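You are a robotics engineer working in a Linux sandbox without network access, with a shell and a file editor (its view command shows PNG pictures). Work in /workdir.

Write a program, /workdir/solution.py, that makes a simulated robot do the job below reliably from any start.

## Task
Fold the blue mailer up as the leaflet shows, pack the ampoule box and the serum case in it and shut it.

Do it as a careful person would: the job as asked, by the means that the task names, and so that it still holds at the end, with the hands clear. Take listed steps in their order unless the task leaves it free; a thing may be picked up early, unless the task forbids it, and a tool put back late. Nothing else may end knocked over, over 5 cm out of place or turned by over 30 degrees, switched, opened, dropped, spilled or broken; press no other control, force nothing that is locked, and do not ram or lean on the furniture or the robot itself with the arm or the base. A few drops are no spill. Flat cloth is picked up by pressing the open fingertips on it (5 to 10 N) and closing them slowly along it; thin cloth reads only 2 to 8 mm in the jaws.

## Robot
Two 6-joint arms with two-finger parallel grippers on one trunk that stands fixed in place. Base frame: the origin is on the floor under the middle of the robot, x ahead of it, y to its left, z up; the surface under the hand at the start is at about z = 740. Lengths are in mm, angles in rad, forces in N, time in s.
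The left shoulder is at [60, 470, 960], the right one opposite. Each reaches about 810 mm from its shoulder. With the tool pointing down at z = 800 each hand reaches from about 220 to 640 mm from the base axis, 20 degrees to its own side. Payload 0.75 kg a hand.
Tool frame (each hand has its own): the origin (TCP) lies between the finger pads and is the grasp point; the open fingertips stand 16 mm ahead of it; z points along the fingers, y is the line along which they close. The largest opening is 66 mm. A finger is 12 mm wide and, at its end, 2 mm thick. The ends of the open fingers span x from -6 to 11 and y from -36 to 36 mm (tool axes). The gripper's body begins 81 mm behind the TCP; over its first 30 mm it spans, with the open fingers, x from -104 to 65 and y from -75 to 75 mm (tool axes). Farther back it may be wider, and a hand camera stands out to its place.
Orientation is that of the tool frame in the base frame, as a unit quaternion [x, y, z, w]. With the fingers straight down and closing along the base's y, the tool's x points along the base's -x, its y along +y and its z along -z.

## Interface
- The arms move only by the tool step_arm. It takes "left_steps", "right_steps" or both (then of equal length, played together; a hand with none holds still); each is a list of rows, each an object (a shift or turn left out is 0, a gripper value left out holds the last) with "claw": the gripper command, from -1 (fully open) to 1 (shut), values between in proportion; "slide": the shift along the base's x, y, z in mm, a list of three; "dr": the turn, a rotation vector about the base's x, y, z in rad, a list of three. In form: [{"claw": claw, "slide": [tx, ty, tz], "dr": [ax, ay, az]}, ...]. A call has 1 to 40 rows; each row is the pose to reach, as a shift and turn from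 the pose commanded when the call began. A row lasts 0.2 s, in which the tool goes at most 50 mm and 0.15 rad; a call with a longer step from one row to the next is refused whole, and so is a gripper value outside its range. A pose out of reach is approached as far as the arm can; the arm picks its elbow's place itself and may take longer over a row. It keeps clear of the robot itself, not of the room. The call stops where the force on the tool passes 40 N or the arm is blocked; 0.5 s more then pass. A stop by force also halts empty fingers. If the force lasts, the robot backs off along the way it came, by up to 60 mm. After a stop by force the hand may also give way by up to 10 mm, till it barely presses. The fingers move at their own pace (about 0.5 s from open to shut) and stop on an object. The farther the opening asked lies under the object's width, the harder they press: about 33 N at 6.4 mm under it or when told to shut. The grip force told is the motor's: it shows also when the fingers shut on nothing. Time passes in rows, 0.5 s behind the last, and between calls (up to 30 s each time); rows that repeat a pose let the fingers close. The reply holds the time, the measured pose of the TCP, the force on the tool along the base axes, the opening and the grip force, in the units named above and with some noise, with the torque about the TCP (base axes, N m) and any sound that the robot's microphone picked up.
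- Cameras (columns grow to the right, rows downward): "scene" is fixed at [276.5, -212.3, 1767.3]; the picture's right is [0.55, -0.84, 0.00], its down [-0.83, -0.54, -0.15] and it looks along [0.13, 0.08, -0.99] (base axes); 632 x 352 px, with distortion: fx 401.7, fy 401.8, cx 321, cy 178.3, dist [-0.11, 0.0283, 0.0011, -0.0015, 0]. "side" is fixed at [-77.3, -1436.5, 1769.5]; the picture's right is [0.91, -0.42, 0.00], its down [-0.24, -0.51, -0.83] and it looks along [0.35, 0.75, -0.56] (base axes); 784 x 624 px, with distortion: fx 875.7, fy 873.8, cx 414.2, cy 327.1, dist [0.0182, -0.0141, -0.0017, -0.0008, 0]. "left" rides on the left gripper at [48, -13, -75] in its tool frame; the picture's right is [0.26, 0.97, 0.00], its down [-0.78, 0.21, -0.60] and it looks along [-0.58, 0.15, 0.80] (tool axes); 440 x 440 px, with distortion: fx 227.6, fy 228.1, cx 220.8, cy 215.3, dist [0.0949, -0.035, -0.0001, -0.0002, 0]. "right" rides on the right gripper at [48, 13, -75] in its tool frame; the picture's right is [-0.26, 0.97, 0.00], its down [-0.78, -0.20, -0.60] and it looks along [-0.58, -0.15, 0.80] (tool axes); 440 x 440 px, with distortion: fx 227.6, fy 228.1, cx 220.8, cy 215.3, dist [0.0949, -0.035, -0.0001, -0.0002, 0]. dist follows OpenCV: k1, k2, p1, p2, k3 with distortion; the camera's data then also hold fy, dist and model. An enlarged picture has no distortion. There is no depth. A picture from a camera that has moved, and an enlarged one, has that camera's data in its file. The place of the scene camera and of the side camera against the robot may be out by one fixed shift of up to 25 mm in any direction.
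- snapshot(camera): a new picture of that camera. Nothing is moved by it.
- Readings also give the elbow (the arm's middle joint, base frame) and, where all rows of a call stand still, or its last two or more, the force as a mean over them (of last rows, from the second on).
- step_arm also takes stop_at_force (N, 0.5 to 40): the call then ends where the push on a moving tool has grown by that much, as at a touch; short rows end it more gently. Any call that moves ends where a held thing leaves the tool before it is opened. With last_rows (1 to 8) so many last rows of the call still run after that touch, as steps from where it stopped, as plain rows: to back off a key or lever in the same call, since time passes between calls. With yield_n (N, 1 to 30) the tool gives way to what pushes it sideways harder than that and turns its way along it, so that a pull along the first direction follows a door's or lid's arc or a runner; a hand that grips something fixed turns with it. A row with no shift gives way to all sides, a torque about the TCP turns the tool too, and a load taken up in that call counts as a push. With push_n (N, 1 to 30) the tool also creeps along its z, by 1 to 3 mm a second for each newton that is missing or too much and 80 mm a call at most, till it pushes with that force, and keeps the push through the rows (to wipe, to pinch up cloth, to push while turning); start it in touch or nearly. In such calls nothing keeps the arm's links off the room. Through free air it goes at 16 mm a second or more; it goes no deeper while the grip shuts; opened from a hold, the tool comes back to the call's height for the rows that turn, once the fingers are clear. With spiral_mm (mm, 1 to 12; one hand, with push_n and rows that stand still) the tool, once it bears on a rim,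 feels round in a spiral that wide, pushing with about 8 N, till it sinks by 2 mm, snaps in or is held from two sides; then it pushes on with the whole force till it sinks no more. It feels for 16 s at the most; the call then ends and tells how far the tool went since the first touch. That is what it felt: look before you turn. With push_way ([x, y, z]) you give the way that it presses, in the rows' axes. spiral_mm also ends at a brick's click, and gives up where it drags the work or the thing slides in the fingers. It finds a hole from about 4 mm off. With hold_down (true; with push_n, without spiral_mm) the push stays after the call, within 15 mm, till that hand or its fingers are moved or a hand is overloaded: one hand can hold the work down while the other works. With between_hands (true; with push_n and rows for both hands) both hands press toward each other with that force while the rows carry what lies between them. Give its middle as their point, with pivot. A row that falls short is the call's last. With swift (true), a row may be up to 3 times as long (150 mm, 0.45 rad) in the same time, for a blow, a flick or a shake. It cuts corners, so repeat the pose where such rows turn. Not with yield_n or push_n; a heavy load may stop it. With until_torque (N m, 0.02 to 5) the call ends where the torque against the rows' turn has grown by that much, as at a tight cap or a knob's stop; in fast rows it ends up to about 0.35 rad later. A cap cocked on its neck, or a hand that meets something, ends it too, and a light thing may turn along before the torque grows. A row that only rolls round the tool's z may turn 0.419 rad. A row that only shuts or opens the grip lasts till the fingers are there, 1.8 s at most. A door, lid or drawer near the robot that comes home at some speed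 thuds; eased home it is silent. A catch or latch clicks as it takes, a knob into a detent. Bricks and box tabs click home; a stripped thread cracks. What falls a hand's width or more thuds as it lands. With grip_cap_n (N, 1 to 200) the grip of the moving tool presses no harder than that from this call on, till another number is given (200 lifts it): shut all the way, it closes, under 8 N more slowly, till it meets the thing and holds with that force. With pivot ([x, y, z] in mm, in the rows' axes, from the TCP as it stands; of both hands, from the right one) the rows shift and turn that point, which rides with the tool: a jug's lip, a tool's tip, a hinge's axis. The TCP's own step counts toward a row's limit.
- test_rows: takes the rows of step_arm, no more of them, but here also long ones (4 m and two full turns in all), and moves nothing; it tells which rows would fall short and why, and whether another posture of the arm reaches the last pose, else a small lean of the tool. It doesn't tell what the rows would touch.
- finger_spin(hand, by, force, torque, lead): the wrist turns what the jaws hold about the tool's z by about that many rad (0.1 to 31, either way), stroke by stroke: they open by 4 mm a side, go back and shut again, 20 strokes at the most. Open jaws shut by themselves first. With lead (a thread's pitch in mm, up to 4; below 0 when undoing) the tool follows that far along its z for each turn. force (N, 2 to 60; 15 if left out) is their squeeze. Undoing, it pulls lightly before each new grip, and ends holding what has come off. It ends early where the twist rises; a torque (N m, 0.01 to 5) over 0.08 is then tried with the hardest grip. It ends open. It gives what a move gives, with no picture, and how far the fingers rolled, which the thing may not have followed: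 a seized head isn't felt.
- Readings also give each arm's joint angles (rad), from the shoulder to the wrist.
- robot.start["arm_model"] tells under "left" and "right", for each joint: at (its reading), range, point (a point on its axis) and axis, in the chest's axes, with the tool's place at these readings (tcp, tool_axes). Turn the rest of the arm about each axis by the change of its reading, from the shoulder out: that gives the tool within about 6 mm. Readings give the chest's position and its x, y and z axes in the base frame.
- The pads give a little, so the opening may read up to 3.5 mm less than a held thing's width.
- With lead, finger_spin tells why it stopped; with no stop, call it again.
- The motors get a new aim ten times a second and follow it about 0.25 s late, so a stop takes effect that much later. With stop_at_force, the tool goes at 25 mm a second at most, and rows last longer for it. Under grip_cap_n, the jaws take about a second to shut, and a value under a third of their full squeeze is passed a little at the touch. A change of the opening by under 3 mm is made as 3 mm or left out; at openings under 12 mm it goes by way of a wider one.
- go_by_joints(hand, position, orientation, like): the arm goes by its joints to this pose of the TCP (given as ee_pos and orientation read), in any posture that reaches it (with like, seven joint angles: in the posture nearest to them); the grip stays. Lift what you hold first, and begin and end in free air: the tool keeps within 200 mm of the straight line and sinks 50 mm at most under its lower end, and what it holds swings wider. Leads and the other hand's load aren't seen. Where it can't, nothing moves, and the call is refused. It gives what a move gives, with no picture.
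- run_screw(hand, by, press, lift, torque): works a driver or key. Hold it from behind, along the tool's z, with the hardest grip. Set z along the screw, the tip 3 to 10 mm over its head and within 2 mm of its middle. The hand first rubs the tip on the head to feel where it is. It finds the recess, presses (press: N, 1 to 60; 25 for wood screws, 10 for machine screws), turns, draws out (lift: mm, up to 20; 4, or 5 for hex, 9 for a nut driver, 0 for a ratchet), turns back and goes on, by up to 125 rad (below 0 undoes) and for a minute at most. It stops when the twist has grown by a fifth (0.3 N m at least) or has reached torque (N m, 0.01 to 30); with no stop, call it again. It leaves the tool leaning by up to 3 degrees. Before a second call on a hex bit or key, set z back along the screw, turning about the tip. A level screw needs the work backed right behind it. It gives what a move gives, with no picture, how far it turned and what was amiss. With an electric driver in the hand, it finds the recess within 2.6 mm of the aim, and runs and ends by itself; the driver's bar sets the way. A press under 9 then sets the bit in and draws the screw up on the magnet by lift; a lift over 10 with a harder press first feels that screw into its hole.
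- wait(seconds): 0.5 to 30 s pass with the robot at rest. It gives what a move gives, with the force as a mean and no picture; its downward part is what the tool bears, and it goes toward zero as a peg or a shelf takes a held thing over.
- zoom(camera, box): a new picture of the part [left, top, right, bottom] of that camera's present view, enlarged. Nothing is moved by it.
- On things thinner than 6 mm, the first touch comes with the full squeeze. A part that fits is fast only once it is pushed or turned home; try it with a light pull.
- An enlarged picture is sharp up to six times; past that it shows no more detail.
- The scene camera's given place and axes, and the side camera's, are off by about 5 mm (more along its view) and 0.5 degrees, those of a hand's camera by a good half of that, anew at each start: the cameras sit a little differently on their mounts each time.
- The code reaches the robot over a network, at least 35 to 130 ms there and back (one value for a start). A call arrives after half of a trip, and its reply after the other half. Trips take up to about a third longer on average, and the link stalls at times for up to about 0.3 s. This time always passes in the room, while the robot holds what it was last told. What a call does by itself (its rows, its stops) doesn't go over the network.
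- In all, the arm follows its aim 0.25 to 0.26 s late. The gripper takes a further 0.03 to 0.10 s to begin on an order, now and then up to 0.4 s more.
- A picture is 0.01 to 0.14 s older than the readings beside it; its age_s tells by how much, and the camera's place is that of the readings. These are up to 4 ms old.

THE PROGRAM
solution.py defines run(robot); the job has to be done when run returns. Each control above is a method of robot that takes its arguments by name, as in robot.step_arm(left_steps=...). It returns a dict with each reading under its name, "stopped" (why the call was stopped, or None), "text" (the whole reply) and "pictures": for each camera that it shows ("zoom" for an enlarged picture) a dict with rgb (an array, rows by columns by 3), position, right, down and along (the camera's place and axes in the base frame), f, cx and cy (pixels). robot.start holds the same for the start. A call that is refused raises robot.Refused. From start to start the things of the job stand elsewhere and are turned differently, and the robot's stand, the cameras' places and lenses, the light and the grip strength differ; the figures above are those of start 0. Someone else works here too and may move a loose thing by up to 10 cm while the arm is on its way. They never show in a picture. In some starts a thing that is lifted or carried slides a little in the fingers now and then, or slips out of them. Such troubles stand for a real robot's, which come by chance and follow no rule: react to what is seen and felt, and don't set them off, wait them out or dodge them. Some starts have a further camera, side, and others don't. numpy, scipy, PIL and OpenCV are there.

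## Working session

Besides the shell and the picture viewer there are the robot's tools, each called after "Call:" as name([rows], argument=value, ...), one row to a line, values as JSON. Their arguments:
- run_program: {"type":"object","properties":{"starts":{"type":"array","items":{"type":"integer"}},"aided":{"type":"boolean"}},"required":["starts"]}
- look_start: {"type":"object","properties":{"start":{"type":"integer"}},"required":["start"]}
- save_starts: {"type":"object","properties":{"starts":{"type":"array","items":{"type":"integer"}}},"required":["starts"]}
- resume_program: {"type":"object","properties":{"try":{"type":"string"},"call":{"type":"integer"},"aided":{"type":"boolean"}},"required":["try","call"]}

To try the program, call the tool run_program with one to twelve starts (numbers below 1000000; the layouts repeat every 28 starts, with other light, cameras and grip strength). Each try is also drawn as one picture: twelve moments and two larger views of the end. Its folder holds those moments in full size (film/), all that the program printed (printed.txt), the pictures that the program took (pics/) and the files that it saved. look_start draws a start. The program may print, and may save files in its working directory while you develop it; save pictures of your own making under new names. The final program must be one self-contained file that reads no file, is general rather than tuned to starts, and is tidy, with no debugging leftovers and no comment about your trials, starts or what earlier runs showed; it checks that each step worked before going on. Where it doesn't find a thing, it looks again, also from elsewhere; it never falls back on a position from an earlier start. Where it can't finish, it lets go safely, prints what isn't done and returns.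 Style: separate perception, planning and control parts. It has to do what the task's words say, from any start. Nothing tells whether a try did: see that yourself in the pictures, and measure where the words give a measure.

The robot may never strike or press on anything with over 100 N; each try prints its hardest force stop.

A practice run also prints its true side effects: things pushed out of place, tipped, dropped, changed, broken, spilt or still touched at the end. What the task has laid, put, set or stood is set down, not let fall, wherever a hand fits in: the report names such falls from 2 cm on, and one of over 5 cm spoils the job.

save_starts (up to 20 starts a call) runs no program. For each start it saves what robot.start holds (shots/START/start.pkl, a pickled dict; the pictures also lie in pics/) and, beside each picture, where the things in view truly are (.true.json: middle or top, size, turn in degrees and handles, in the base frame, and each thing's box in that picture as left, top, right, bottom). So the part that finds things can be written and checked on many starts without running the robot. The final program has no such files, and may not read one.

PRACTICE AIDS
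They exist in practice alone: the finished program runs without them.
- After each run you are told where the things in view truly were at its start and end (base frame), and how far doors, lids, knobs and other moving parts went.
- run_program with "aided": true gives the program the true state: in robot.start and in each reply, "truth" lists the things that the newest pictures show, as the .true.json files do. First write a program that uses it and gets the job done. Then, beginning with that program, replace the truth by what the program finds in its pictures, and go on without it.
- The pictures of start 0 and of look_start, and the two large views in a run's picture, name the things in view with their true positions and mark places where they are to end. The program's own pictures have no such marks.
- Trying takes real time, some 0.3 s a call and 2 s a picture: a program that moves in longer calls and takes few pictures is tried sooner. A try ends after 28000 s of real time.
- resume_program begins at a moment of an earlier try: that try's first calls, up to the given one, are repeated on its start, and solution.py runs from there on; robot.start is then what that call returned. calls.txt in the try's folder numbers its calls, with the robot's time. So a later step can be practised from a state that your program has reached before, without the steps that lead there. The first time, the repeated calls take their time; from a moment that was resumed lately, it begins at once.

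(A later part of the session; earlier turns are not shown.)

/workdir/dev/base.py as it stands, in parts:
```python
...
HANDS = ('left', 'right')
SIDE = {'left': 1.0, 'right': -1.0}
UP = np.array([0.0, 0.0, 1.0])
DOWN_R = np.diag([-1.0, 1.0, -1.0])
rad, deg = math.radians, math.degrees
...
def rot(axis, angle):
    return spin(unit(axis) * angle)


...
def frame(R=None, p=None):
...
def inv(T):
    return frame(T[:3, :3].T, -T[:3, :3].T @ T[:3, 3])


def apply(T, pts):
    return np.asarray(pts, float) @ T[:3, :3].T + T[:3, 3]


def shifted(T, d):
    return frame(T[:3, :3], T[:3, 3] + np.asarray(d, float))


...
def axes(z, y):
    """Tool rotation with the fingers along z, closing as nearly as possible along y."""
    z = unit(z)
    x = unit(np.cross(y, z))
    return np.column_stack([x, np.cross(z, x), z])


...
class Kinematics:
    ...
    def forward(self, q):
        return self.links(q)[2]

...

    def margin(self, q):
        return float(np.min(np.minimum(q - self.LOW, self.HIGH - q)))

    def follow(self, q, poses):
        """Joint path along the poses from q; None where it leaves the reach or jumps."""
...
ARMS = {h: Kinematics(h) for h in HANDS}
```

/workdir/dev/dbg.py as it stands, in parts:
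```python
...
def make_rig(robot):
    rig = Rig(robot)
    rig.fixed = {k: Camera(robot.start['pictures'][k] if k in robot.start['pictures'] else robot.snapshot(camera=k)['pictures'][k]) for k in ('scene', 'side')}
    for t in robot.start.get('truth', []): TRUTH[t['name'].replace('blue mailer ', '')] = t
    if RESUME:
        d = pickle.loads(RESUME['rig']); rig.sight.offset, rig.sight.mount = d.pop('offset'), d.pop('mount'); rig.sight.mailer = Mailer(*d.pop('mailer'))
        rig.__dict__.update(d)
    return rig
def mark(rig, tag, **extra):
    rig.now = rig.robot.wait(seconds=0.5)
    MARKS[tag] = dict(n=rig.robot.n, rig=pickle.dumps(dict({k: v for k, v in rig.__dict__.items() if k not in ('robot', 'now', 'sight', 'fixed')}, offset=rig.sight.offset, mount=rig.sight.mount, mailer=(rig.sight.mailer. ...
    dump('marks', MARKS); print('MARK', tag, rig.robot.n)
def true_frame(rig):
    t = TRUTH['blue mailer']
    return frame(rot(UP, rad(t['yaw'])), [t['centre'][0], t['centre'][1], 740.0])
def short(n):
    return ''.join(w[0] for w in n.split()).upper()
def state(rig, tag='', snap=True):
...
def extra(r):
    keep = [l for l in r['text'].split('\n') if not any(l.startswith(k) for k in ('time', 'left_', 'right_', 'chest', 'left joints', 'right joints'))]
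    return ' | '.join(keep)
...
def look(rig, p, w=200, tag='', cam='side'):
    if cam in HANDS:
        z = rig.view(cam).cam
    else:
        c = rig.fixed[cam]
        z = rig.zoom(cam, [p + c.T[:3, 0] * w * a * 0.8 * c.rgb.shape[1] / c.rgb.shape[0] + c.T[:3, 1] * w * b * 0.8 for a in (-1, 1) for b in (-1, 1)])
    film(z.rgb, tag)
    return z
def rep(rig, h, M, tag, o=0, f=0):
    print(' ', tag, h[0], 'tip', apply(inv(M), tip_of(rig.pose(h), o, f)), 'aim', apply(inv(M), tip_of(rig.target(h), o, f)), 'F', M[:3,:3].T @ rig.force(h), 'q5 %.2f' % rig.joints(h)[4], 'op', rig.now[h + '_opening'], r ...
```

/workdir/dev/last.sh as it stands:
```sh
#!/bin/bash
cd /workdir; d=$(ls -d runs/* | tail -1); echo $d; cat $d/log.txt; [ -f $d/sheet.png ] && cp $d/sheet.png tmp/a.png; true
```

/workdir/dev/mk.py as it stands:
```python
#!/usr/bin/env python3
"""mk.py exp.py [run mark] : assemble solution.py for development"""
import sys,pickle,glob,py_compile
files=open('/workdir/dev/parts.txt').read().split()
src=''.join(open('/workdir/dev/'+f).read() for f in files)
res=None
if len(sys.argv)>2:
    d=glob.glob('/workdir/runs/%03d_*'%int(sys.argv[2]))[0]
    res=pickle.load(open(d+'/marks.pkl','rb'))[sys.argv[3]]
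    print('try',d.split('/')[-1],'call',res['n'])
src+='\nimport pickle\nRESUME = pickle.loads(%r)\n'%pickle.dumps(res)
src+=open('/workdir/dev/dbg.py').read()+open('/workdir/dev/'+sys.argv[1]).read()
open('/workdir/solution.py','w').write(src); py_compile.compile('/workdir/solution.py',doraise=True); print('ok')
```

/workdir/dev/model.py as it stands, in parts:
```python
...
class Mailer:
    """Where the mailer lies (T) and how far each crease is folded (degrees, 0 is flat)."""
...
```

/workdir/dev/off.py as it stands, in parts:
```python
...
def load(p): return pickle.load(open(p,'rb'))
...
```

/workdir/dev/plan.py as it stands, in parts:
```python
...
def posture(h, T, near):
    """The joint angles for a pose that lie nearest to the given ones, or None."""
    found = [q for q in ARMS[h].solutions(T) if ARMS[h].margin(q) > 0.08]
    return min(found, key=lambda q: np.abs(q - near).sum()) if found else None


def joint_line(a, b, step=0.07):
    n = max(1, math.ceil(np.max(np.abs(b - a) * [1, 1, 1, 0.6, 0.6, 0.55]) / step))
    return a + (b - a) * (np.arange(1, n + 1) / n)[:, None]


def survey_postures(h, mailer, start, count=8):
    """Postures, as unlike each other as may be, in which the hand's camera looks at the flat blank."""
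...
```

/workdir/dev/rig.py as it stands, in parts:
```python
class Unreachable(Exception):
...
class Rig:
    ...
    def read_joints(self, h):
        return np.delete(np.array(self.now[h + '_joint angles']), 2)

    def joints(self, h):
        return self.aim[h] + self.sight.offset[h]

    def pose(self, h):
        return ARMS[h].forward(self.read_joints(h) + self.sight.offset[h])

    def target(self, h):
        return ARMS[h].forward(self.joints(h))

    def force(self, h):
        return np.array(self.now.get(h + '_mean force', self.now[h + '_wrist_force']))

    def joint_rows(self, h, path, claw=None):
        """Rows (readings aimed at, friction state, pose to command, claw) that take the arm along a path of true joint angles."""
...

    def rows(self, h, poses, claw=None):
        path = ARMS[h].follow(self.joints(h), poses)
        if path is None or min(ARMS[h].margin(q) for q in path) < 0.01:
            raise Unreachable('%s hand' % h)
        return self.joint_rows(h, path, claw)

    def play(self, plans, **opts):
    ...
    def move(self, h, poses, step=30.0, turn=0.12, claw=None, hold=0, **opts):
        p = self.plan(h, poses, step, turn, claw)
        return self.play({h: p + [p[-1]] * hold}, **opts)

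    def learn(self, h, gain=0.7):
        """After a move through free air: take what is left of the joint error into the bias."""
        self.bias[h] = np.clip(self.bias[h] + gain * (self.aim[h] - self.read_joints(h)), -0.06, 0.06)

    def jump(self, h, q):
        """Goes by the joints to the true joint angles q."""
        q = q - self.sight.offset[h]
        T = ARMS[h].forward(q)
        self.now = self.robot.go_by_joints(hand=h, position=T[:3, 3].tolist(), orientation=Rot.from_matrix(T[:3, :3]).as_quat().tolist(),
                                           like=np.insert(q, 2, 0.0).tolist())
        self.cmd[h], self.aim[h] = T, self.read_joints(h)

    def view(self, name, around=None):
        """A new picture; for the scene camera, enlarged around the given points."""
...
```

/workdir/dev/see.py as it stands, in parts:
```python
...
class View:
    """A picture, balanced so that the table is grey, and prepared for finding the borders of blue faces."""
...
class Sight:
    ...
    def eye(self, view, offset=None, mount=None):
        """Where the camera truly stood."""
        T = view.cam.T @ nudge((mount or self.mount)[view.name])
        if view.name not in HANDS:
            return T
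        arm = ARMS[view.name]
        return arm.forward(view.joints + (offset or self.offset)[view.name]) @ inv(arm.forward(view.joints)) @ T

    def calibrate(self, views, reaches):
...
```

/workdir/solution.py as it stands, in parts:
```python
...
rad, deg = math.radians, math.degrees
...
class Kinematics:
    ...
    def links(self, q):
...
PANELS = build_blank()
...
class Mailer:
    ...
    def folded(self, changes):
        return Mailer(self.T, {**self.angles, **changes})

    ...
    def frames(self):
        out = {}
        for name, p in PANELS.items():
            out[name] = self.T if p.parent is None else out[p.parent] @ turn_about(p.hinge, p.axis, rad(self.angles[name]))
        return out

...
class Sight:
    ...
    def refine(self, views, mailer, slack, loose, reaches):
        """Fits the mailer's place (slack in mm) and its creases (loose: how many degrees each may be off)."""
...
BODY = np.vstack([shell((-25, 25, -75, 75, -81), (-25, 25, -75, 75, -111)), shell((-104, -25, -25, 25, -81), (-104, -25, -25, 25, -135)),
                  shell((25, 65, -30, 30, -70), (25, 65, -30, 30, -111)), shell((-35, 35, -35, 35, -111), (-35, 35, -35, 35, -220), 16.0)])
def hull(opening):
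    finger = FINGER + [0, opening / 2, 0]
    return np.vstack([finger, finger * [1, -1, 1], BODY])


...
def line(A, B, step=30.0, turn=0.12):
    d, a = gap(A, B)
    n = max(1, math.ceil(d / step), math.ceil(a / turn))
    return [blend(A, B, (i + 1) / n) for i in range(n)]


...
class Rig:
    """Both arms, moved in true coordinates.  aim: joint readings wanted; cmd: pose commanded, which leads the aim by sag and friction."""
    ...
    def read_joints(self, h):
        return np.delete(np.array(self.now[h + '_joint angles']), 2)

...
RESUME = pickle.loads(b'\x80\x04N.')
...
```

View /workdir/tmp/a.png

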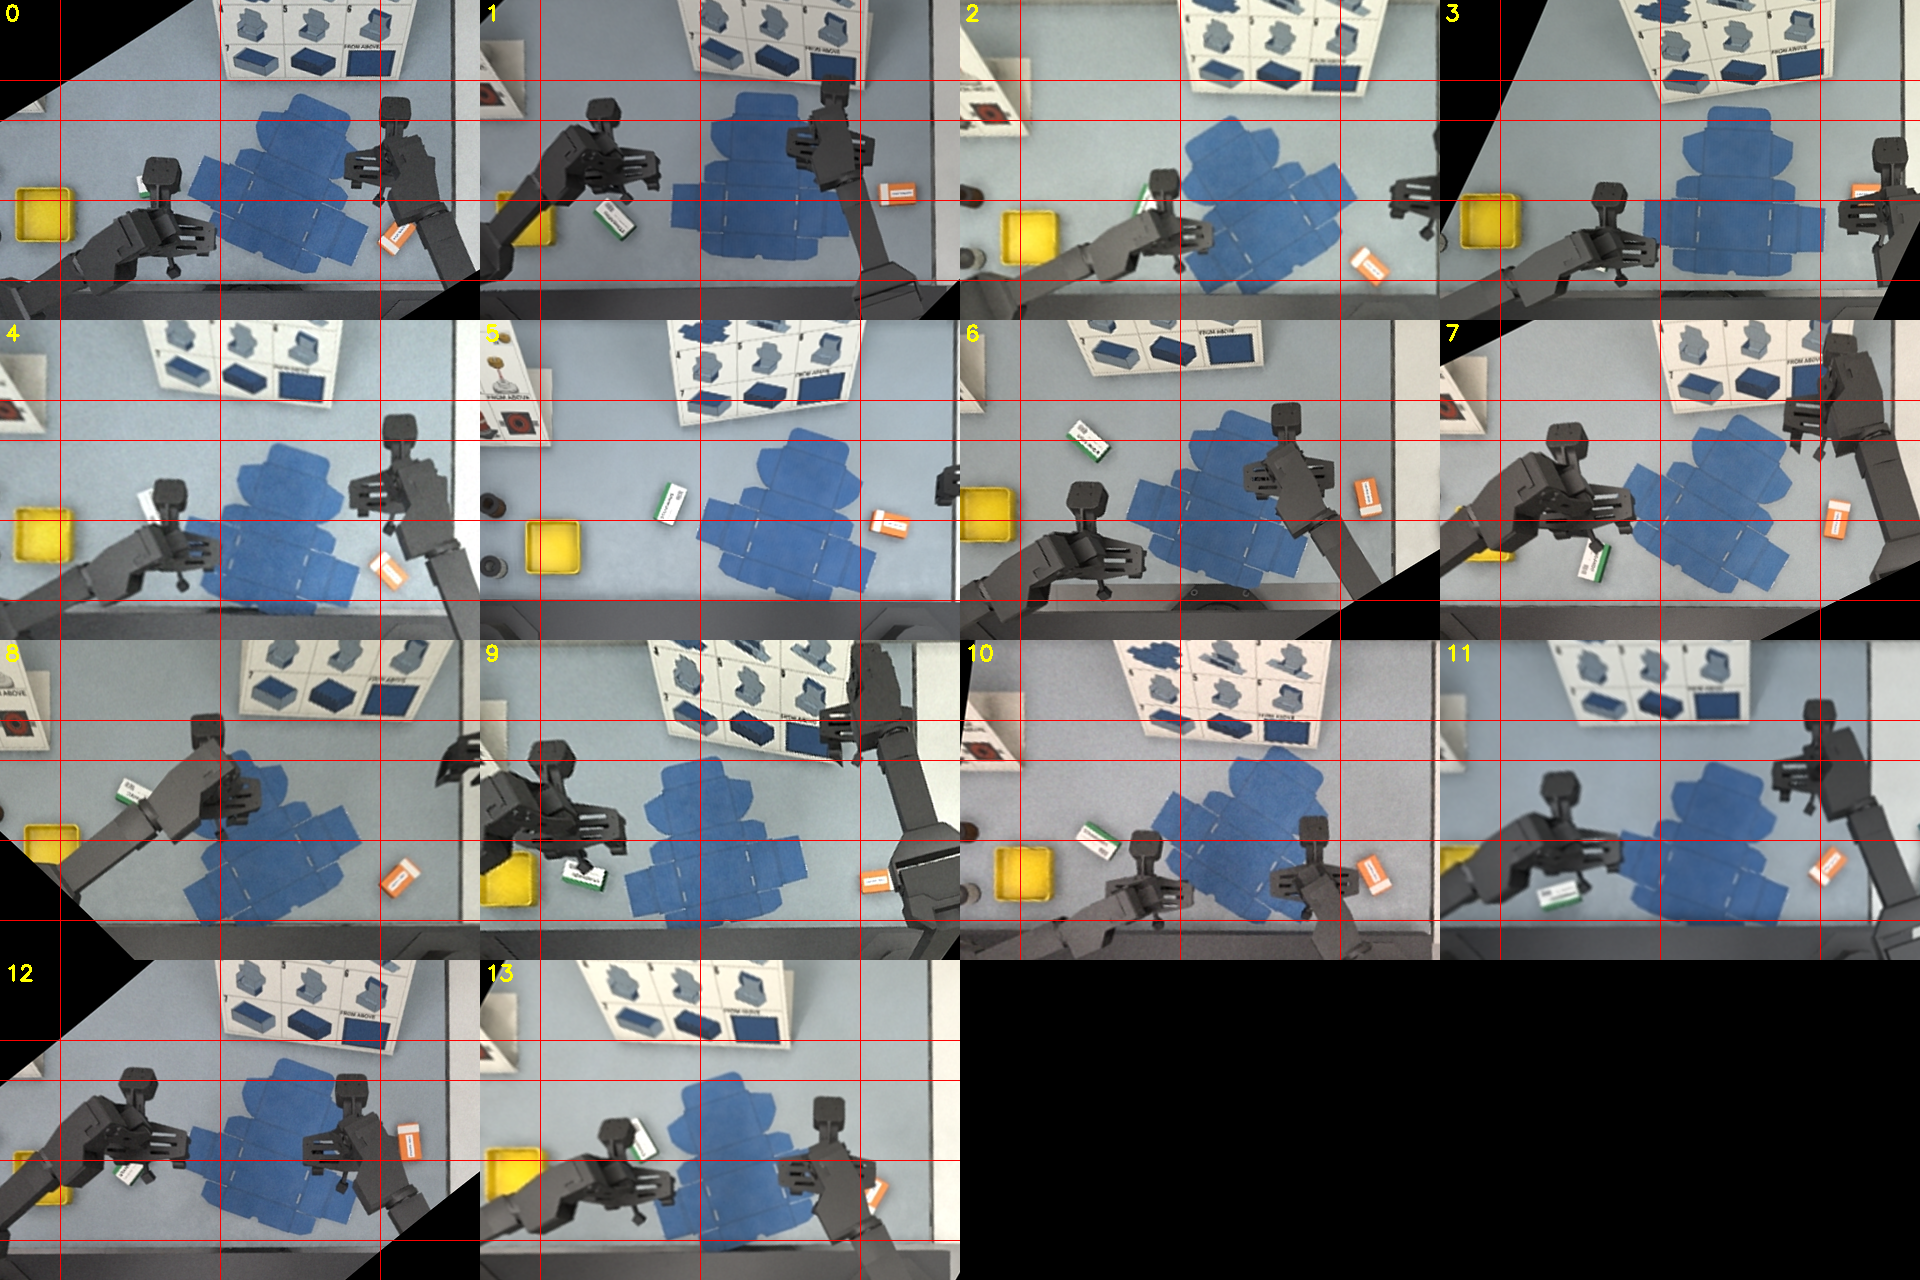

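```bash
cd /workdir
cd dev; python3 - <<'E'
s=open('rig.py').read()
s=s.replace("""    def rows(self, h, poses, claw=None):
        path = ARMS[h].follow(self.joints(h), poses)
        if path is None or min(ARMS[h].margin(q) for q in path) < 0.01:
            raise Unreachable('%s hand' % h)
""","""    def rows(self, h, poses, claw=None, push=None):
        \"\"\"Rows along the poses; push is the force (one, or one for each pose) that the fingertips are to exert there.\"\"\"
        path = ARMS[h].follow(self.joints(h), poses)
        if path is None or min(ARMS[h].margin(q) for q in path) < 0.01:
            raise Unreachable('%s hand' % h)
        if push is not None:
            path = path + [ARMS[h].torques(q, F) / self.STIFFNESS for q, F in zip(path, np.broadcast_to(push, (len(path), 3)))]
""")
s=s.replace("    SAG =","    STIFFNESS = np.array([130.0, 250.0, 300.0, 50.0, 80.0, 10.0])\n    SAG =")
open('rig.py','w').write(s)
s=open('base.py').read()
s=s.replace("    def margin(self, q):","""    def torques(self, q, force):
        \"\"\"Joint torques (N m) that make the fingertips exert the force.\"\"\"
        tips = np.array([apply(self.forward(q + d), [0, 0, 16]) for d in np.vstack([np.zeros(6), np.eye(6) * 1e-4])])
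        return (tips[1:] - tips[0]) @ force * 10

    def margin(self, q):""")
open('base.py','w').write(s)
s=open('dbg.py').read()
s=s[:s.index("def rep(rig")]
s+='''
def rep(rig, h, tag='', y=0):
    M = rig.sight.mailer.T
    print(' ', tag, h[0], 'tip', apply(inv(M) @ rig.pose(h), [2.5, y, 16]), 'aim', apply(inv(M) @ rig.target(h), [2.5, y, 16]), 'F', M[:3,:3].T @ rig.force(h), 'q %.2f %.2f %.2f' % tuple(rig.joints(h)[3:]), 'op', rig.now[h + '_opening'], rig.now['stopped'] or '', extra(rig.now))
def setup(rig):
    S = rig.sight
    state(rig); S.mailer = Mailer(true_frame(rig))
    park = {h: posture(h, frame(DOWN_R, [330, SIDE[h] * 430, 1020]), np.array([0, 0, 1.5, 0, 1.3, 0])) for h in HANDS}
    for h in HANDS: rig.jump(h, park[h])
    views = [rig.view('scene', apply(S.mailer.T, [[x, y, 0] for x in (-240, 240) for y in (-130, 300)]))]
    E = []
    for h in HANDS:
        for q in survey_postures(h, S.mailer, park[h]):
            rig.play({h: rig.joint_rows(h, joint_line(rig.joints(h), q))}); E.append((rig.read_joints(h) - rig.aim[h]) * 1000); rig.learn(h, 0.3)
            views.append(rig.view(h))
        rig.play({h: rig.joint_rows(h, joint_line(rig.joints(h), park[h]))})
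    print('joint err', np.mean(E, 0), np.std(E, 0))
    c = S.calibrate(views, [36, 28, 20, 14, 10, 6, 4, 3, 3])
    print((c[:, 1] / c[:, 0]).min(), S.mailer.T[:2, 3], {h: S.offset[h] * 1000 for h in HANDS}, {n: v[:3] for n, v in S.mount.items()})
def tool(rig, tip, d, y, side=0):
    R = axes(d, y)
    return rig.sight.mailer.T @ frame(R, np.asarray(tip, float) - R @ [2.5, side, 16])
def dirn(az, tilt):
    """fingers pointing to azimuth az (mailer frame), tilted from straight down"""
    return np.array([math.cos(rad(az)) * math.sin(rad(tilt)), math.sin(rad(az)) * math.sin(rad(tilt)), -math.cos(rad(tilt))])
def goto(rig, h, T, claw=None):
    q = posture(h, T, rig.joints(h) * [1, 1, 1, 0.5, 1, 0.5])
    if q is None: raise Unreachable(h)
    rig.play({h: rig.joint_rows(h, joint_line(rig.joints(h), q), claw)}); rig.learn(h, 0.5)
def hold(rig, h, X, Y, az=None, tilt=25, F=14, roll=0):
    az = (30 if h == 'left' else 150) if az is None else az
    d = dirn(az, tilt); y = rot(d, rad(roll)) @ [math.cos(rad(az + 90)), math.sin(rad(az + 90)), 0]
    T = tool(rig, [X, Y, 5], d, y)
    goto(rig, h, shifted(T, -T[:3, 2] * 90), claw=1)
    rig.move(h, shifted(T, 12 * UP), 20); rig.learn(h)
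    rig.play({h: rig.rows(h, [shifted(T, 6 * UP), T, T, T, T], push=np.outer([0, 0, 0.3, 0.7, 1], -UP * F))}); rep(rig, h, 'hold')
def release(rig, h, back=90):
    T = rig.pose(h)
    rig.move(h, [shifted(T, 10 * UP), shifted(T, 10 * UP - back * T[:3, 2])], 20)
def see(rig, tag, p=(60, 40, 30), w=170, cam='side'):
    look(rig, apply(rig.sight.mailer.T, p), w, tag, cam); state(rig, tag)
'''
open('dbg.py','w').write(s)
E
cat > e11.py <<'E'

def edge_lift(rig, h, hinge, out, r, top=45, tilt=25, F=5, step=5):
    hinge, out = np.array(hinge, float), np.array(out, float)
    MR = rig.sight.mailer.T[:3, :3]
    d = -out * math.sin(rad(tilt)) - UP * math.cos(rad(tilt))
    radial = lambda a: out * math.cos(rad(a)) + UP * math.sin(rad(a))
    P = lambda a, r, dz=0: tool(rig, hinge + radial(a) * r + UP * dz, d, -out, -33)
    goto(rig, h, P(0, r + 25, 70), claw=-1)
    rig.move(h, P(0, r + 6, 10), 15); rig.learn(h)
    rig.move(h, P(0, r + 4, -1.5), 3); rep(rig, h, 'down', -33)
    rig.play({h: rig.rows(h, [P(0, r + 2, -1.5), P(0, r, -1.5), P(0, r, -1.5), P(0, r, -1.5)], push=np.outer([0, 0, .5, 1], -MR @ out * F))}); rep(rig, h, 'in', -33)
    A = np.arange(0, top + 1, step)
    rig.play({h: rig.rows(h, [P(a, r) for a in A], push=[-MR @ radial(a) * F for a in A])}); rep(rig, h, 'up', -33)
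    print('   want', hinge + radial(top) * r)
    see(rig, 'lifted', hinge + out * 30, 90)
    rig.move(h, P(top, r + 25), 8)
    return P

def main(robot):
    rig = make_rig(robot); S = rig.sight
    setup(rig); mark(rig, 'cal')
    hold(rig, 'left', -50, 40); mark(rig, 'held')
    h = 'right'
    P = edge_lift(rig, h, [89.8, 85, 1.5], [1, 0, 0], 56)
    see(rig, 'rest', [120, 85, 0], 90); rep(rig, 'left'); mark(rig, 'lifted')
E
python3 mk.py e11.py
```

```text
ok
```

Call:
run_program(starts=[1], aided=true)

```text
start 1: the program ran to its end; ended at 92 s after 42 calls; force stops 0; side effects: none; picture: runs/017_start1/film.png
truly, at the start (base frame, mm): blue mailer middle [380.0, -159.0, 741.0], turned -94.0 degrees; ampoule box middle [359.0, 198.0, 749.0], turned 43.0 degrees; blue mailer inside top [384.0, -160.0, 743.0], turned -94.0 degrees; serum case middle [412.0, -496.0, 749.0], turned 93.0 degrees; blue mailer left inner wall middle [392.0, 31.0, 741.0], turned to 0.0 degrees (shut 90.0, open 0.0); blue mailer left wall top middle [390.0, -2.0, 741.0], turned to 0.0 degrees (shut 90.0, open 0.0); blue mailer left outer wall middle [388.0, -36.0, 741.0], turned to -0.0 degrees (shut 90.0, open 0.0); blue mailer left front ear middle [299.0, -38.0, 741.0], turned to -0.0 degrees (shut 90.0, open 0.0); blue mailer right inner wall middle [367.0, -350.0, 741.0], turned to 0.0 degrees (shut 90.0, open 0.0); blue mailer right wall top middle [369.0, -317.0, 741.0], turned to 0.0 degrees (shut 90.0, open 0.0); blue mailer left back ear middle [475.0, -49.0, 741.0], turned to 0.0 degrees (shut 90.0, open 0.0); blue mailer right outer wall middle [372.0, -283.0, 741.0], turned to -0.0 degrees (shut 90.0, open 0.0); blue mailer right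 back ear middle [460.0, -281.0, 741.0], turned to 0.0 degrees (shut 90.0, open 0.0); blue mailer right front ear middle [284.0, -269.0, 741.0], turned to -0.0 degrees (shut 90.0, open 0.0); blue mailer front wall middle [291.0, -154.0, 741.0], turned to 0.0 degrees (shut 90.0, open 0.0); blue mailer back wall middle [469.0, -165.0, 741.0], turned to -0.0 degrees (shut 90.0, open 0.0)
truly, at the end (base frame, mm): blue mailer middle [380.0, -159.0, 741.0], turned -94.0 degrees; ampoule box middle [359.0, 198.0, 749.0], turned 43.0 degrees; blue mailer inside top [384.0, -160.0, 743.0], turned -94.0 degrees; serum case middle [412.0, -496.0, 749.0], turned 93.0 degrees; blue mailer back wall middle [469.0, -165.0, 741.0], turned to -0.0 degrees (shut 90.0, open 0.0); blue mailer left outer wall middle [388.0, -36.0, 741.0], turned to -0.0 degrees (shut 90.0, open 0.0); blue mailer left back ear middle [475.0, -49.0, 741.0], turned to 0.0 degrees (shut 90.0, open 0.0); blue mailer left wall top middle [390.0, -2.0, 741.0], turned to 0.0 degrees (shut 90.0, open 0.0); blue mailer front wall middle [291.0, -154.0, 741.0], turned to 0.0 degrees (shut 90.0, open 0.0); blue mailer left front ear middle [299.0, -38.0, 741.0], turned to -0.0 degrees (shut 90.0, open 0.0); blue mailer left inner wall middle [392.0, 31.0, 741.0], turned to 0.0 degrees (shut 90.0, open 0.0); blue mailer left lid wing middle [565.0, -67.0, 741.0], turned to 0.0 degrees (shut 90.0, open 0.0); blue mailer lid middle [557.0, -171.0, 741.0], turned to -0.0 degrees (shut 90.0, open 0.0); blue mailer right back ear middle [460.0, -281.0, 741.0], turned to 0.0 degrees (shut 90.0, open 0.0); blue mailer right outer wall middle [372.0, -283.0, 741.0], turned to -0.0 degrees (shut 90.0, open 0.0); blue mailer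 right lid wing middle [551.0, -275.0, 741.0], turned to 0.0 degrees (shut 90.0, open 0.0)
truly, parts that move: blue mailer left inner wall turns from 90 (shut) to 0 (open) degrees: 0 at the start, 0 to 0 on the way, 0 at the end; blue mailer left wall top turns from 90 (shut) to 0 (open) degrees: 0 at the start, 0 to 0 on the way, 0 at the end; blue mailer left outer wall turns from 90 (shut) to 0 (open) degrees: -0 at the start, -0 to -0 on the way, -0 at the end; blue mailer left front ear turns from 90 (shut) to 0 (open) degrees: -0 at the start, -0 to -0 on the way, -0 at the end; blue mailer right inner wall turns from 90 (shut) to 0 (open) degrees: 0 at the start, 0 to 0 on the way, 0 at the end; blue mailer right wall top turns from 90 (shut) to 0 (open) degrees: 0 at the start, 0 to 0 on the way, 0 at the end; blue mailer left back ear turns from 90 (shut) to 0 (open) degrees: 0 at the start, 0 to 0 on the way, 0 at the end; blue mailer right outer wall turns from 90 (shut) to 0 (open) degrees: -0 at the start, -0 to -0 on the way, -0 at the end
EXC T, T, T, T], push=np.outer([0, 0, 0.3, 0.7, 1], -UP * F))}); rep(rig, h, 'hold')
                 ~~~~~~~~^^^^^^^^^^^^^^^^^^^^^^^^^^^^^^^^^^^^^^^^^^^^^^^^^^^^^^^^^^^^^^^^^^^^^^^^^^^^^^^^^^
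  File "solution.py", line 543, in rows
    raise Unreachable('%s hand' % h)
<run_path>.Unreachable: left hand
```

```bash
cd /workdir; dev/last.sh
```

```text
runs/017_start1
[] t=0 ([380.0, -159.0, 741.0], -94.0, 0) 
joint err [ 0.2  1.   0.2 -0.2  0.   0.9] [2.3 4.8 5.7 4.7 4.5 6.1]
0.7462235649546828 [ 380.1 -156.8] {'left': array([-1.7, -5. ,  2.3,  4.3,  9.1, 75.7]), 'right': array([-25.1,  -9.7,  10.7,  63. , -10.9,  79.9])} {'left': array([ 2.9,  3.5, -6.1]), 'right': array([ 3.4,  0.1, -4.9]), 'scene': array([ 6.4, -2.3,  2.5])}
MARK cal 40
Traceback (most recent call last):
  File "solution.py", line 665, in run
    main(Spy(robot))
    ~~~~^^^^^^^^^^^^
  File "solution.py", line 752, in main
    hold(rig, 'left', -50, 40); mark(rig, 'held')
    ~~~~^^^^^^^^^^^^^^^^^^^^^^
  File "solution.py", line 725, in hold
    rig.play({h: rig.rows(h, [shifted(T, 6 * UP), T, T, T, T], push=np.outer([0, 0, 0.3, 0.7, 1], -UP * F))}); rep(rig, h, 'hold')
                 ~~~~~~~~^^^^^^^^^^^^^^^^^^^^^^^^^^^^^^^^^^^^^^^^^^^^^^^^^^^^^^^^^^^^^^^^^^^^^^^^^^^^^^^^^^
  File "solution.py", line 543, in rows
    raise Unreachable('%s hand' % h)
<run_path>.Unreachable: left hand
```

View /workdir/tmp/a.png

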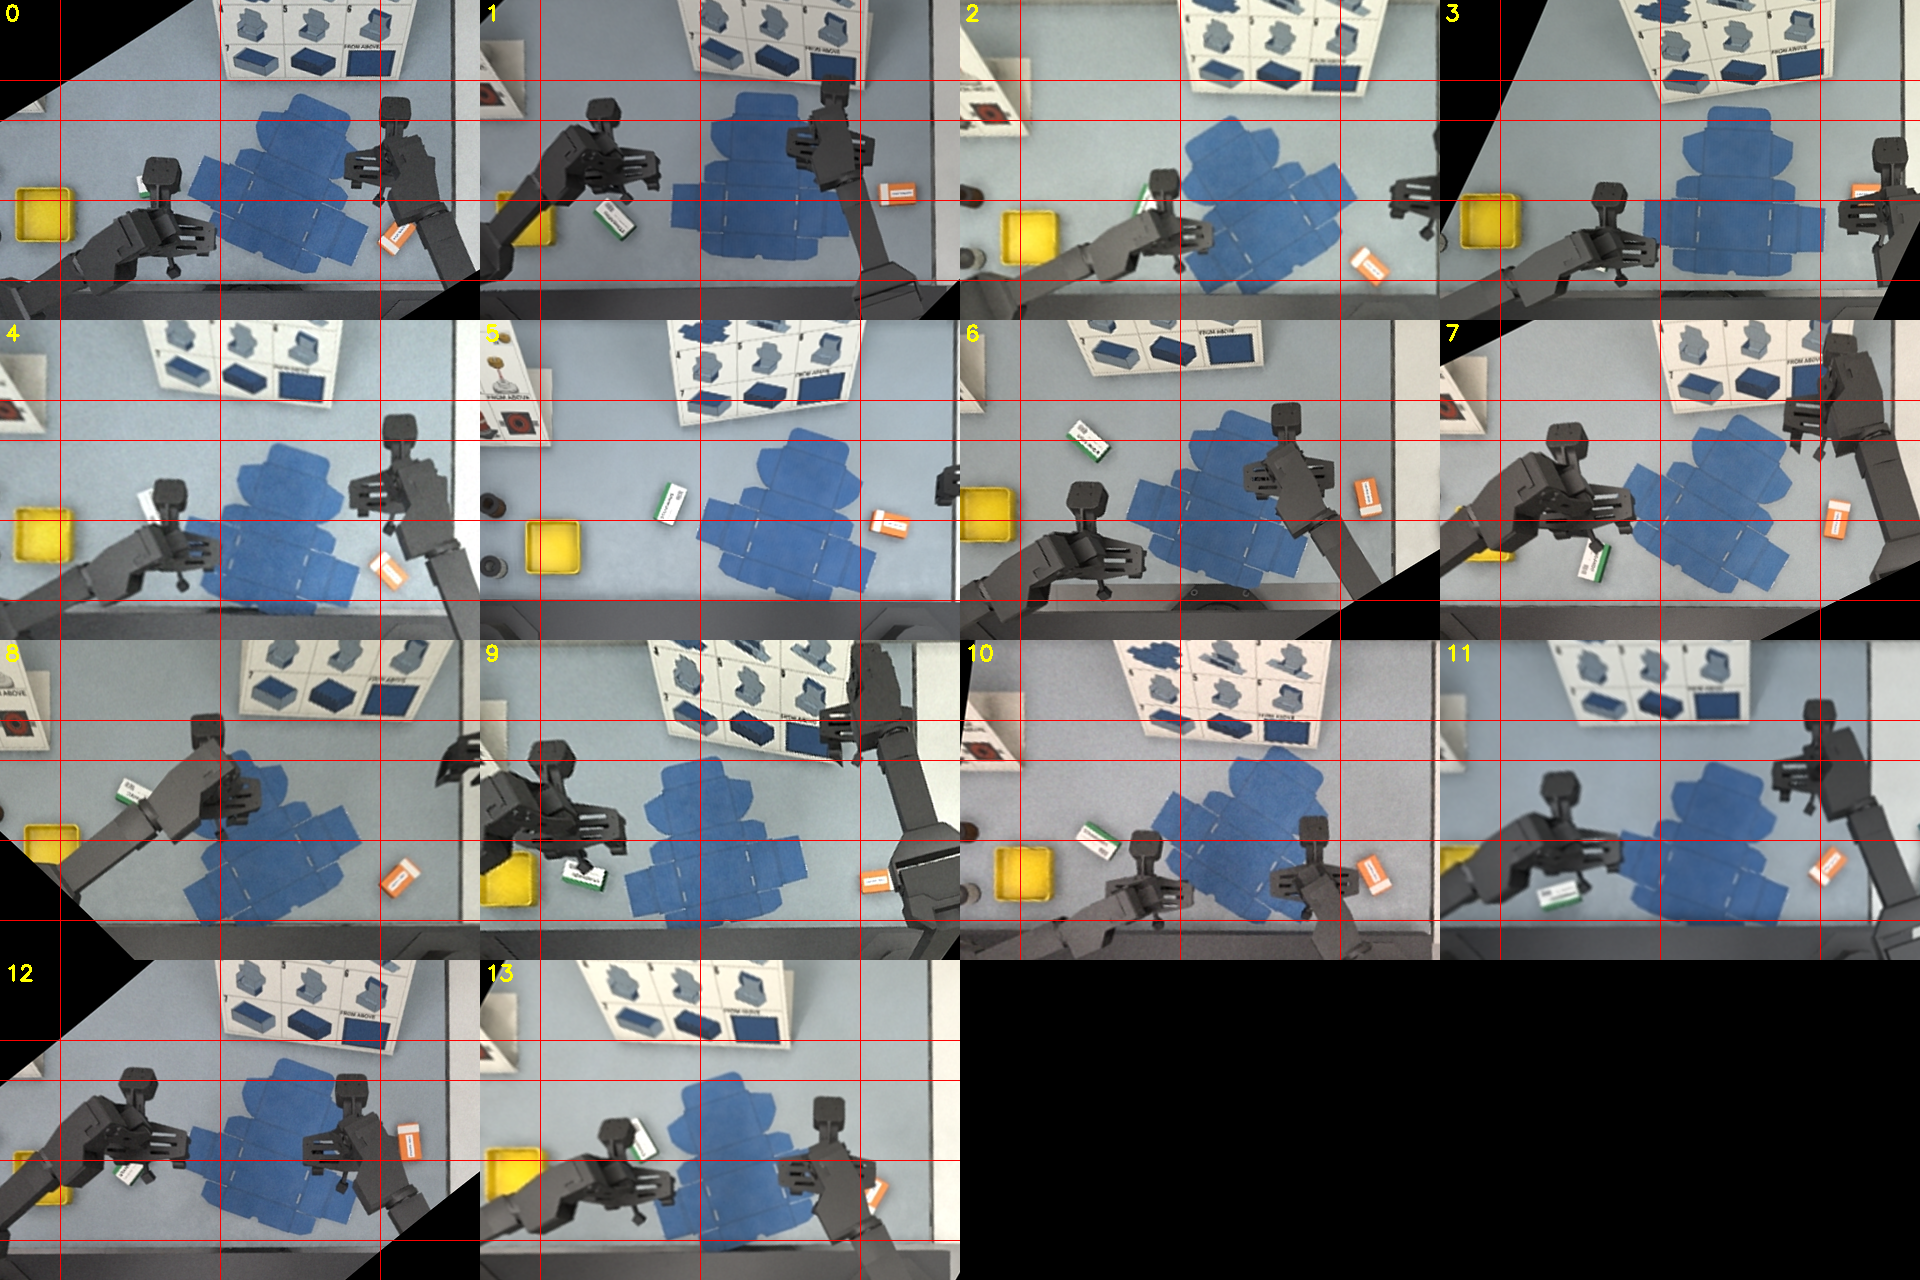

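```bash
cd /workdir/dev; cat > last.sh <<'E'
#!/bin/bash
cd /workdir; d=$(ls -d runs/* | tail -1); echo $d; cat $d/log.txt; if [ -f $d/sheet.png ]; then cp $d/sheet.png tmp/a.png; else python3 -c "
import cv2,numpy as np; cv2.imwrite('tmp/a.png',np.zeros((8,8,3),np.uint8))"; fi; true
E
cat > dry.py <<'E'
"""kinematic dry run of solution.py (needs a RESUME blob): reach, singularities, clearances"""
from scipy.spatial import cKDTree
exec(open('/workdir/solution.py').read())
class Fake:
    start = pickle.load(open('/workdir/shots/0/start.pkl', 'rb')); Refused = KeyError
    def wait(self, **k): return RIG.now
OPEN = {h: 66 for h in HANDS}; LOG = []
def sync(self):
    self.now = dict(self.now, stopped=None, text='')
    for h in HANDS: self.now[h + '_joint angles'] = np.insert(self.aim[h], 2, 0); self.now[h + '_opening'] = OPEN[h]
def play(self, plans, **opts):
    n = max(len(p) for p in plans.values()); low = near = sing = marg = reach = stand = 999; step = 0
    for i in range(n):
        for h, p in plans.items():
            r = p[min(i, len(p) - 1)]; step = max(step, np.abs(r[0] - self.aim[h]).max()); self.aim[h], self.way[h], self.cmd[h] = r[:3]
            if r[3] is not None: OPEN[h] = 33 * (1 - r[3])
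            sing = min(sing, abs(self.joints(h)[4])); marg = min(marg, ARMS[h].margin(self.joints(h))); reach = min(reach, 606 - np.linalg.norm(ARMS[h].links(self.joints(h))[1] - ARMS[h].shoulder))
        H = {h: apply(self.target(h), hull(OPEN[h])) for h in HANDS}
        for h in plans:
            low = min(low, apply(self.target(h), BODY)[:, 2].min() - 740); stand = min(stand, np.maximum(H[h][:, 0] - 185, H[h][:, 2] - 835).min())
        near = min(near, cKDTree(H['left']).query(H['right'])[0].min())
    sync(self)
    bad = ['%s %.2f' % (k, v) for k, v, lim in (('body z', low, 15), ('hands', near, 35), ('q4', sing, 0.25), ('limit', marg, 0.1), ('reach', reach, 12), ('stand', stand, 15), ('-step', -step, -0.2)) if v < lim]
    if bad: print('   !!', list(plans), 'line', [f.lineno for f in traceback.extract_stack()[-4:-1] if f.filename == '<string>'], bad)
def jump(self, h, q): self.aim[h] = q - self.sight.offset[h]; sync(self)
Rig.play, Rig.jump = play, jump
_make = make_rig
def make_rig(robot):
    global RIG
    RIG = _make(robot); sync(RIG); return RIG
def nop(*a, **k): pass
see = state = look = dump = mark = track = nop
def rep(rig, h, tag='', y=0): print('  ', tag, h[0], 'q', np.round(rig.joints(h), 2).tolist())
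main(Fake())
E
cat >> dbg.py <<'E'
def around(m):
    F = m.frames(); P = np.vstack([apply(F[n], np.column_stack([p.rings[0], np.zeros(len(p.rings[0]))])) for n, p in PANELS.items()])
    return np.vstack([P + d for d in ([20, 20, 0], [-20, -20, 0], [20, -20, 0], [-20, 20, 0])])
def track(rig, slack=5, loose={}, cams=('scene',), truth=True):
    S = rig.sight
    m = S.mailer.folded({n.replace(' wall top', ' top').replace(' wall', '').replace('lid wing', 'wing').replace(' flap', ''): a for n, a in rig.th.items()}) if truth else S.mailer
    views = [rig.view(c, around(m) if c == 'scene' else None) for c in cams]
    S.mailer, sd, cnt = S.refine(views, m, slack, loose, [20, 12, 6, 4, 3] if slack > 4 else [8, 4, 3])
    print('   track', S.mailer.T[:2, 3], 'yaw %.1f' % deg(math.atan2(S.mailer.T[1, 0], S.mailer.T[0, 0])), sum(cnt.values()), {short(n): (round(S.mailer.angles[n]), round(sd[n], 1)) for n in loose})
def slide(rig, x, y, yaw=-90, X=135, F=12, tilt=25):
    M0 = rig.sight.mailer.T; M1 = frame(rot(UP, rad(yaw)), [x, y, 740]); T = {}
    for h in HANDS:
        T[h] = hold(rig, h, -SIDE[h] * X, -10, tilt=tilt, F=F)
    path = line(M0, M1, 10, 0.05)
    rig.play({h: rig.rows(h, [M @ inv(M0) @ T[h] for M in path], push=-UP * F) for h in HANDS})
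    rig.sight.mailer = Mailer(M1, rig.sight.mailer.angles)
    for h in HANDS: rep(rig, h, 'slid')
    for h in HANDS: release(rig, h)
def park(rig, h):
    goto(rig, h, frame(DOWN_R, [330, SIDE[h] * 380, 940]))
E
python3 - <<'E'
s=open('dbg.py').read()
s=s.replace("rep(rig, h, 'hold')\n","rep(rig, h, 'hold')\n    return T\n")
open('dbg.py','w').write(s)
s=open('e11.py').read()
s=s.replace("    setup(rig); mark(rig, 'cal')\n","    slide(rig, 365, -75); park(rig, 'left'); park(rig, 'right'); state(rig); track(rig, 10); mark(rig, 'placed')\n")
open('e11.py','w').write(s)
E
python3 mk.py e11.py 17 cal; python3 dry.py
```

```text
try 017_start1 call 40
ok
   hold l q [0.97, 0.84, 1.42, 0.12, 0.5, -0.23]
   !! ['right'] line [744, 724, 574] ['q4 0.24']
   !! ['right'] line [772, 744, 725] ['q4 0.23']
   hold r q [0.4, 0.37, 2.41, 1.52, 0.23, -2.07]
   !! ['left', 'right'] line [772, 746] ['q4 0.18']
   slid l q [0.93, 0.64, 1.83, 0.19, 0.29, -0.29]
   slid r q [0.63, 0.44, 2.27, 1.24, 0.18, -1.62]
   !! ['right'] line [749, 729, 574] ['q4 0.19']
   hold l q [0.95, 0.89, 1.32, 0.08, 0.56, -0.16]
   down r q [0.44, 0.63, 1.74, 0.66, 0.68, -0.06]
   in r q [0.46, 0.64, 1.73, 0.67, 0.68, -0.05]
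   up r q [0.49, 0.57, 1.7, 0.58, 0.76, 0.08]
   want [129.4  85.   41.1]
    l q [0.95, 0.89, 1.32, 0.08, 0.56, -0.16]
```

```bash
cd /workdir/dev; python3 - <<'E'
s=open('plan.py').read()
s=s.replace("def joint_line(","""def ease(h, poses, near):
    \"\"\"How freely the arm follows the poses: 1 or more where it stays clear of its full stretch, joint limits and straight wrist.\"\"\"
    arm, first = ARMS[h], posture(h, poses[0], near)
    path = None if first is None else arm.follow(first, poses)
    if path is None:
        return -1.0
    return min(min((arm.upper + arm.fore - np.linalg.norm(arm.links(q)[1] - arm.shoulder)) / 20, arm.margin(q) / 0.15, abs(q[4]) / 0.4) for q in path)


def joint_line(""")
open('plan.py','w').write(s)
s=open('dbg.py').read()
s=s.replace("""def hold(rig, h, X, Y, az=None, tilt=25, F=14, roll=0):
    az = (30 if h == 'left' else 150) if az is None else az
    d = dirn(az, tilt); y = rot(d, rad(roll)) @ [math.cos(rad(az + 90)), math.sin(rad(az + 90)), 0]
    T = tool(rig, [X, Y, 5], d, y)
""","""NEAR = np.array([0, 0, 1.5, 0, 1.0, 0])
def hold(rig, h, X, Y, az=None, tilts=(5, 12, 20, 28, 36), F=14, roll=0, also=()):
    az = (30 if h == 'left' else 150) if az is None else az
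    C = [tool(rig, [X, Y, 3 + 6 * math.sin(rad(t))], dirn(az, t), rot(dirn(az, t), rad(roll)) @ [math.cos(rad(az + 90)), math.sin(rad(az + 90)), 0]) for t in tilts]
    T = max(C, key=lambda T: min(1, ease(h, [T] + [D @ T for D in also], NEAR)))
""")
s=s.replace("tilt=tilt, F=F)","F=F, also=[M1 @ inv(M0)])").replace(", F=12, tilt=25)",", F=12)")
open('dbg.py','w').write(s)
E
python3 mk.py e11.py 17 cal; python3 dry.py
```

```text
try 017_start1 call 40
ok
   hold l q [0.99, 1.06, 0.9, 0.01, 1.13, -0.12]
   hold r q [0.52, 0.43, 2.17, 0.08, 0.49, -0.54]
   slid l q [0.94, 0.78, 1.47, 0.01, 0.84, -0.11]
   slid r q [0.71, 0.51, 2.0, 0.05, 0.58, -0.38]
   hold l q [0.96, 1.03, 0.99, 0.02, 0.97, -0.1]
   down r q [0.44, 0.63, 1.74, 0.66, 0.68, -0.06]
   in r q [0.46, 0.64, 1.73, 0.67, 0.68, -0.05]
   up r q [0.49, 0.57, 1.7, 0.58, 0.76, 0.08]
   want [129.4  85.   41.1]
    l q [0.96, 1.03, 0.99, 0.02, 0.97, -0.1]
```

Call:
resume_program(try="017_start1", call=40, aided=true)

```text
start 1: the program ran to its end; ended at 135 s after 34 calls; force stops 0; side effects: trial box is still touched; picture: runs/018_start1/film.png
truly, at the start (base frame, mm): blue mailer middle [380.0, -159.0, 741.0], turned -94.0 degrees; ampoule box middle [359.0, 198.0, 749.0], turned 43.0 degrees; blue mailer inside top [384.0, -160.0, 743.0], turned -94.0 degrees; serum case middle [412.0, -496.0, 749.0], turned 93.0 degrees; blue mailer left inner wall middle [392.0, 31.0, 741.0], turned to 0.0 degrees (shut 90.0, open 0.0); blue mailer left wall top middle [390.0, -2.0, 741.0], turned to 0.0 degrees (shut 90.0, open 0.0); blue mailer left outer wall middle [388.0, -36.0, 741.0], turned to -0.0 degrees (shut 90.0, open 0.0); blue mailer left front ear middle [299.0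, -38.0, 741.0], turned to -0.0 degrees (shut 90.0, open 0.0); blue mailer right inner wall middle [367.0, -350.0, 741.0], turned to 0.0 degrees (shut 90.0, open 0.0); blue mailer right wall top middle [369.0, -317.0, 741.0], turned to 0.0 degrees (shut 90.0, open 0.0); blue mailer left back ear middle [475.0, -49.0, 741.0], turned to 0.0 degrees (shut 90.0, open 0.0); blue mailer right outer wall middle [372.0, -283.0, 741.0], turned to -0.0 degrees (shut 90.0, open 0.0); blue mailer right back ear middle [460.0, -281.0, 741.0], turned to 0.0 degrees (shut 90.0, open 0.0); blue mailer right front ear middle [284.0, -269.0, 741.0], turned to -0.0 degrees (shut 90.0, open 0.0); blue mailer front wall middle [291.0, -154.0, 741.0], turned to 0.0 degrees (shut 90.0, open 0.0); blue mailer back wall middle [469.0, -165.0, 741.0], turned to -0.0 degrees (shut 90.0, open 0.0)
truly, at the end (base frame, mm): blue mailer middle [367.0, -84.0, 741.0], turned -90.0 degrees; ampoule box middle [359.0, 198.0, 749.0], turned 43.0 degrees; blue mailer inside top [371.0, -84.0, 743.0], turned -90.0 degrees; serum case middle [412.0, -496.0, 749.0], turned 93.0 degrees; blue mailer back wall middle [457.0, -84.0, 741.0], turned to 0.0 degrees (shut 90.0, open 0.0); blue mailer right back ear middle [455.0, -200.0, 742.0], turned to 0.0 degrees (shut 90.0, open 0.0); blue mailer left back ear middle [456.0, 32.0, 741.0], turned to 0.0 degrees (shut 90.0, open 0.0); blue mailer left outer wall middle [368.0, 40.0, 741.0], turned to 0.0 degrees (shut 90.0, open 0.0); blue mailer left wall top middle [368.0, 74.0, 742.0], turned to 0.6 degrees (shut 90.0, open 0.0); blue mailer right outer wall middle [367.0, -208.0, 742.0], turned to 0.0 degrees (shut 90.0, open 0.0); blue mailer right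 wall top middle [367.0, -242.0, 742.0], turned to 0.7 degrees (shut 90.0, open 0.0); blue mailer right lid wing middle [545.0, -189.0, 742.0], turned to 0.1 degrees (shut 90.0, open 0.0); blue mailer right inner wall middle [367.0, -275.0, 742.0], turned to -0.0 degrees (shut 90.0, open 0.0); blue mailer front wall middle [278.0, -83.0, 742.0], turned to 0.1 degrees (shut 90.0, open 0.0); blue mailer left front ear middle [279.0, 33.0, 742.0], turned to 0.0 degrees (shut 90.0, open 0.0); blue mailer left inner wall middle [368.0, 107.0, 742.0], turned to -0.0 degrees (shut 90.0, open 0.0)
truly, parts that move: blue mailer left inner wall turns from 90 (shut) to 0 (open) degrees: 0 at the start, 0 to 0 on the way, -0 at the end; blue mailer left wall top turns from 90 (shut) to 0 (open) degrees: 0 at the start, 0 to 0.6 on the way, 0.6 at the end; blue mailer left outer wall turns from 90 (shut) to 0 (open) degrees: -0 at the start, -0.1 to -0 on the way, 0 at the end; blue mailer left front ear turns from 90 (shut) to 0 (open) degrees: -0 at the start, -0 to -0 on the way, 0 at the end; blue mailer right inner wall turns from 90 (shut) to 0 (open) degrees: 0 at the start, 0 to 0 on the way, -0 at the end; blue mailer right wall top turns from 90 (shut) to 0 (open) degrees: 0 at the start, 0 to 0.7 on the way, 0.7 at the end; blue mailer left back ear turns from 90 (shut) to 0 (open) degrees: 0 at the start, 0 to 0 on the way, 0 at the end; blue mailer right outer wall turns from 90 (shut) to 0 (open) degrees: -0 at the start, -0.1 to -0 on the way, 0 at the end
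```

```bash
cd /workdir; dev/last.sh
```

```text
runs/018_start1
  hold l tip [-134.   -10.2    3.5] aim [-143.8  -16.5  -16.4] F [11.5 10.6 17.2] q 0.01 1.13 -0.12 op 0.0  
  hold r tip [132.8 -10.9   4. ] aim [139.2 -16.3  -3.6] F [-3.6  3.9 15.9] q 0.08 0.49 -0.54 op 0.0  
  slid l tip [-135.2  -11.3    3.1] aim [-143.3  -15.9  -11.3] F [10.7  6.4  4.7] q 0.01 0.84 -0.11 op 0.0  
  slid r tip [141.   -6.5   4.4] aim [140.5 -16.3  -5.4] F [12.  -5.1 18.4] q 0.05 0.58 -0.38 op 0.0  
[] t=112 ([367.0, -84.0, 742.0], -90.0, 0) 
   track [365.8 -81.2] yaw -90.2 [746. 725.] {}
MARK placed 57
  hold l tip [-50.4  41.1   3.4] aim [-61.9  31.8 -21.4] F [12.1  9.9 18.3] q 0.02 1.00 -0.10 op 0.0  
MARK held 61
  down r tip [149.1  85.4   2. ] aim [149.8  85.    0. ] F [ 5.2 -8.7  7.3] q 0.66 0.68 -0.08 op 66.0  
  in r tip [145.7  86.5   2.1] aim [137.6  82.3   2. ] F [ 9.2 -5.4  0.4] q 0.67 0.68 -0.07 op 66.0  
  up r tip [126.2  80.4  34.6] aim [125.2  80.8  38.4] F [ 0.9 -1.6 -5.5] q 0.59 0.75 0.06 op 65.8  
   want [129.4  85.   41.1]
[lifted] t=132 ([367.0, -84.0, 741.0], -90.0, 0) 
[rest] t=134 ([367.0, -84.0, 741.0], -90.0, 0) 
   l tip [-50.1  40.9   3.9] aim [-61.9  31.8 -21.4] F [ 7.7  5.3 17.9] q 0.02 1.00 -0.10 op 0.0  
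MARK lifted 74
```

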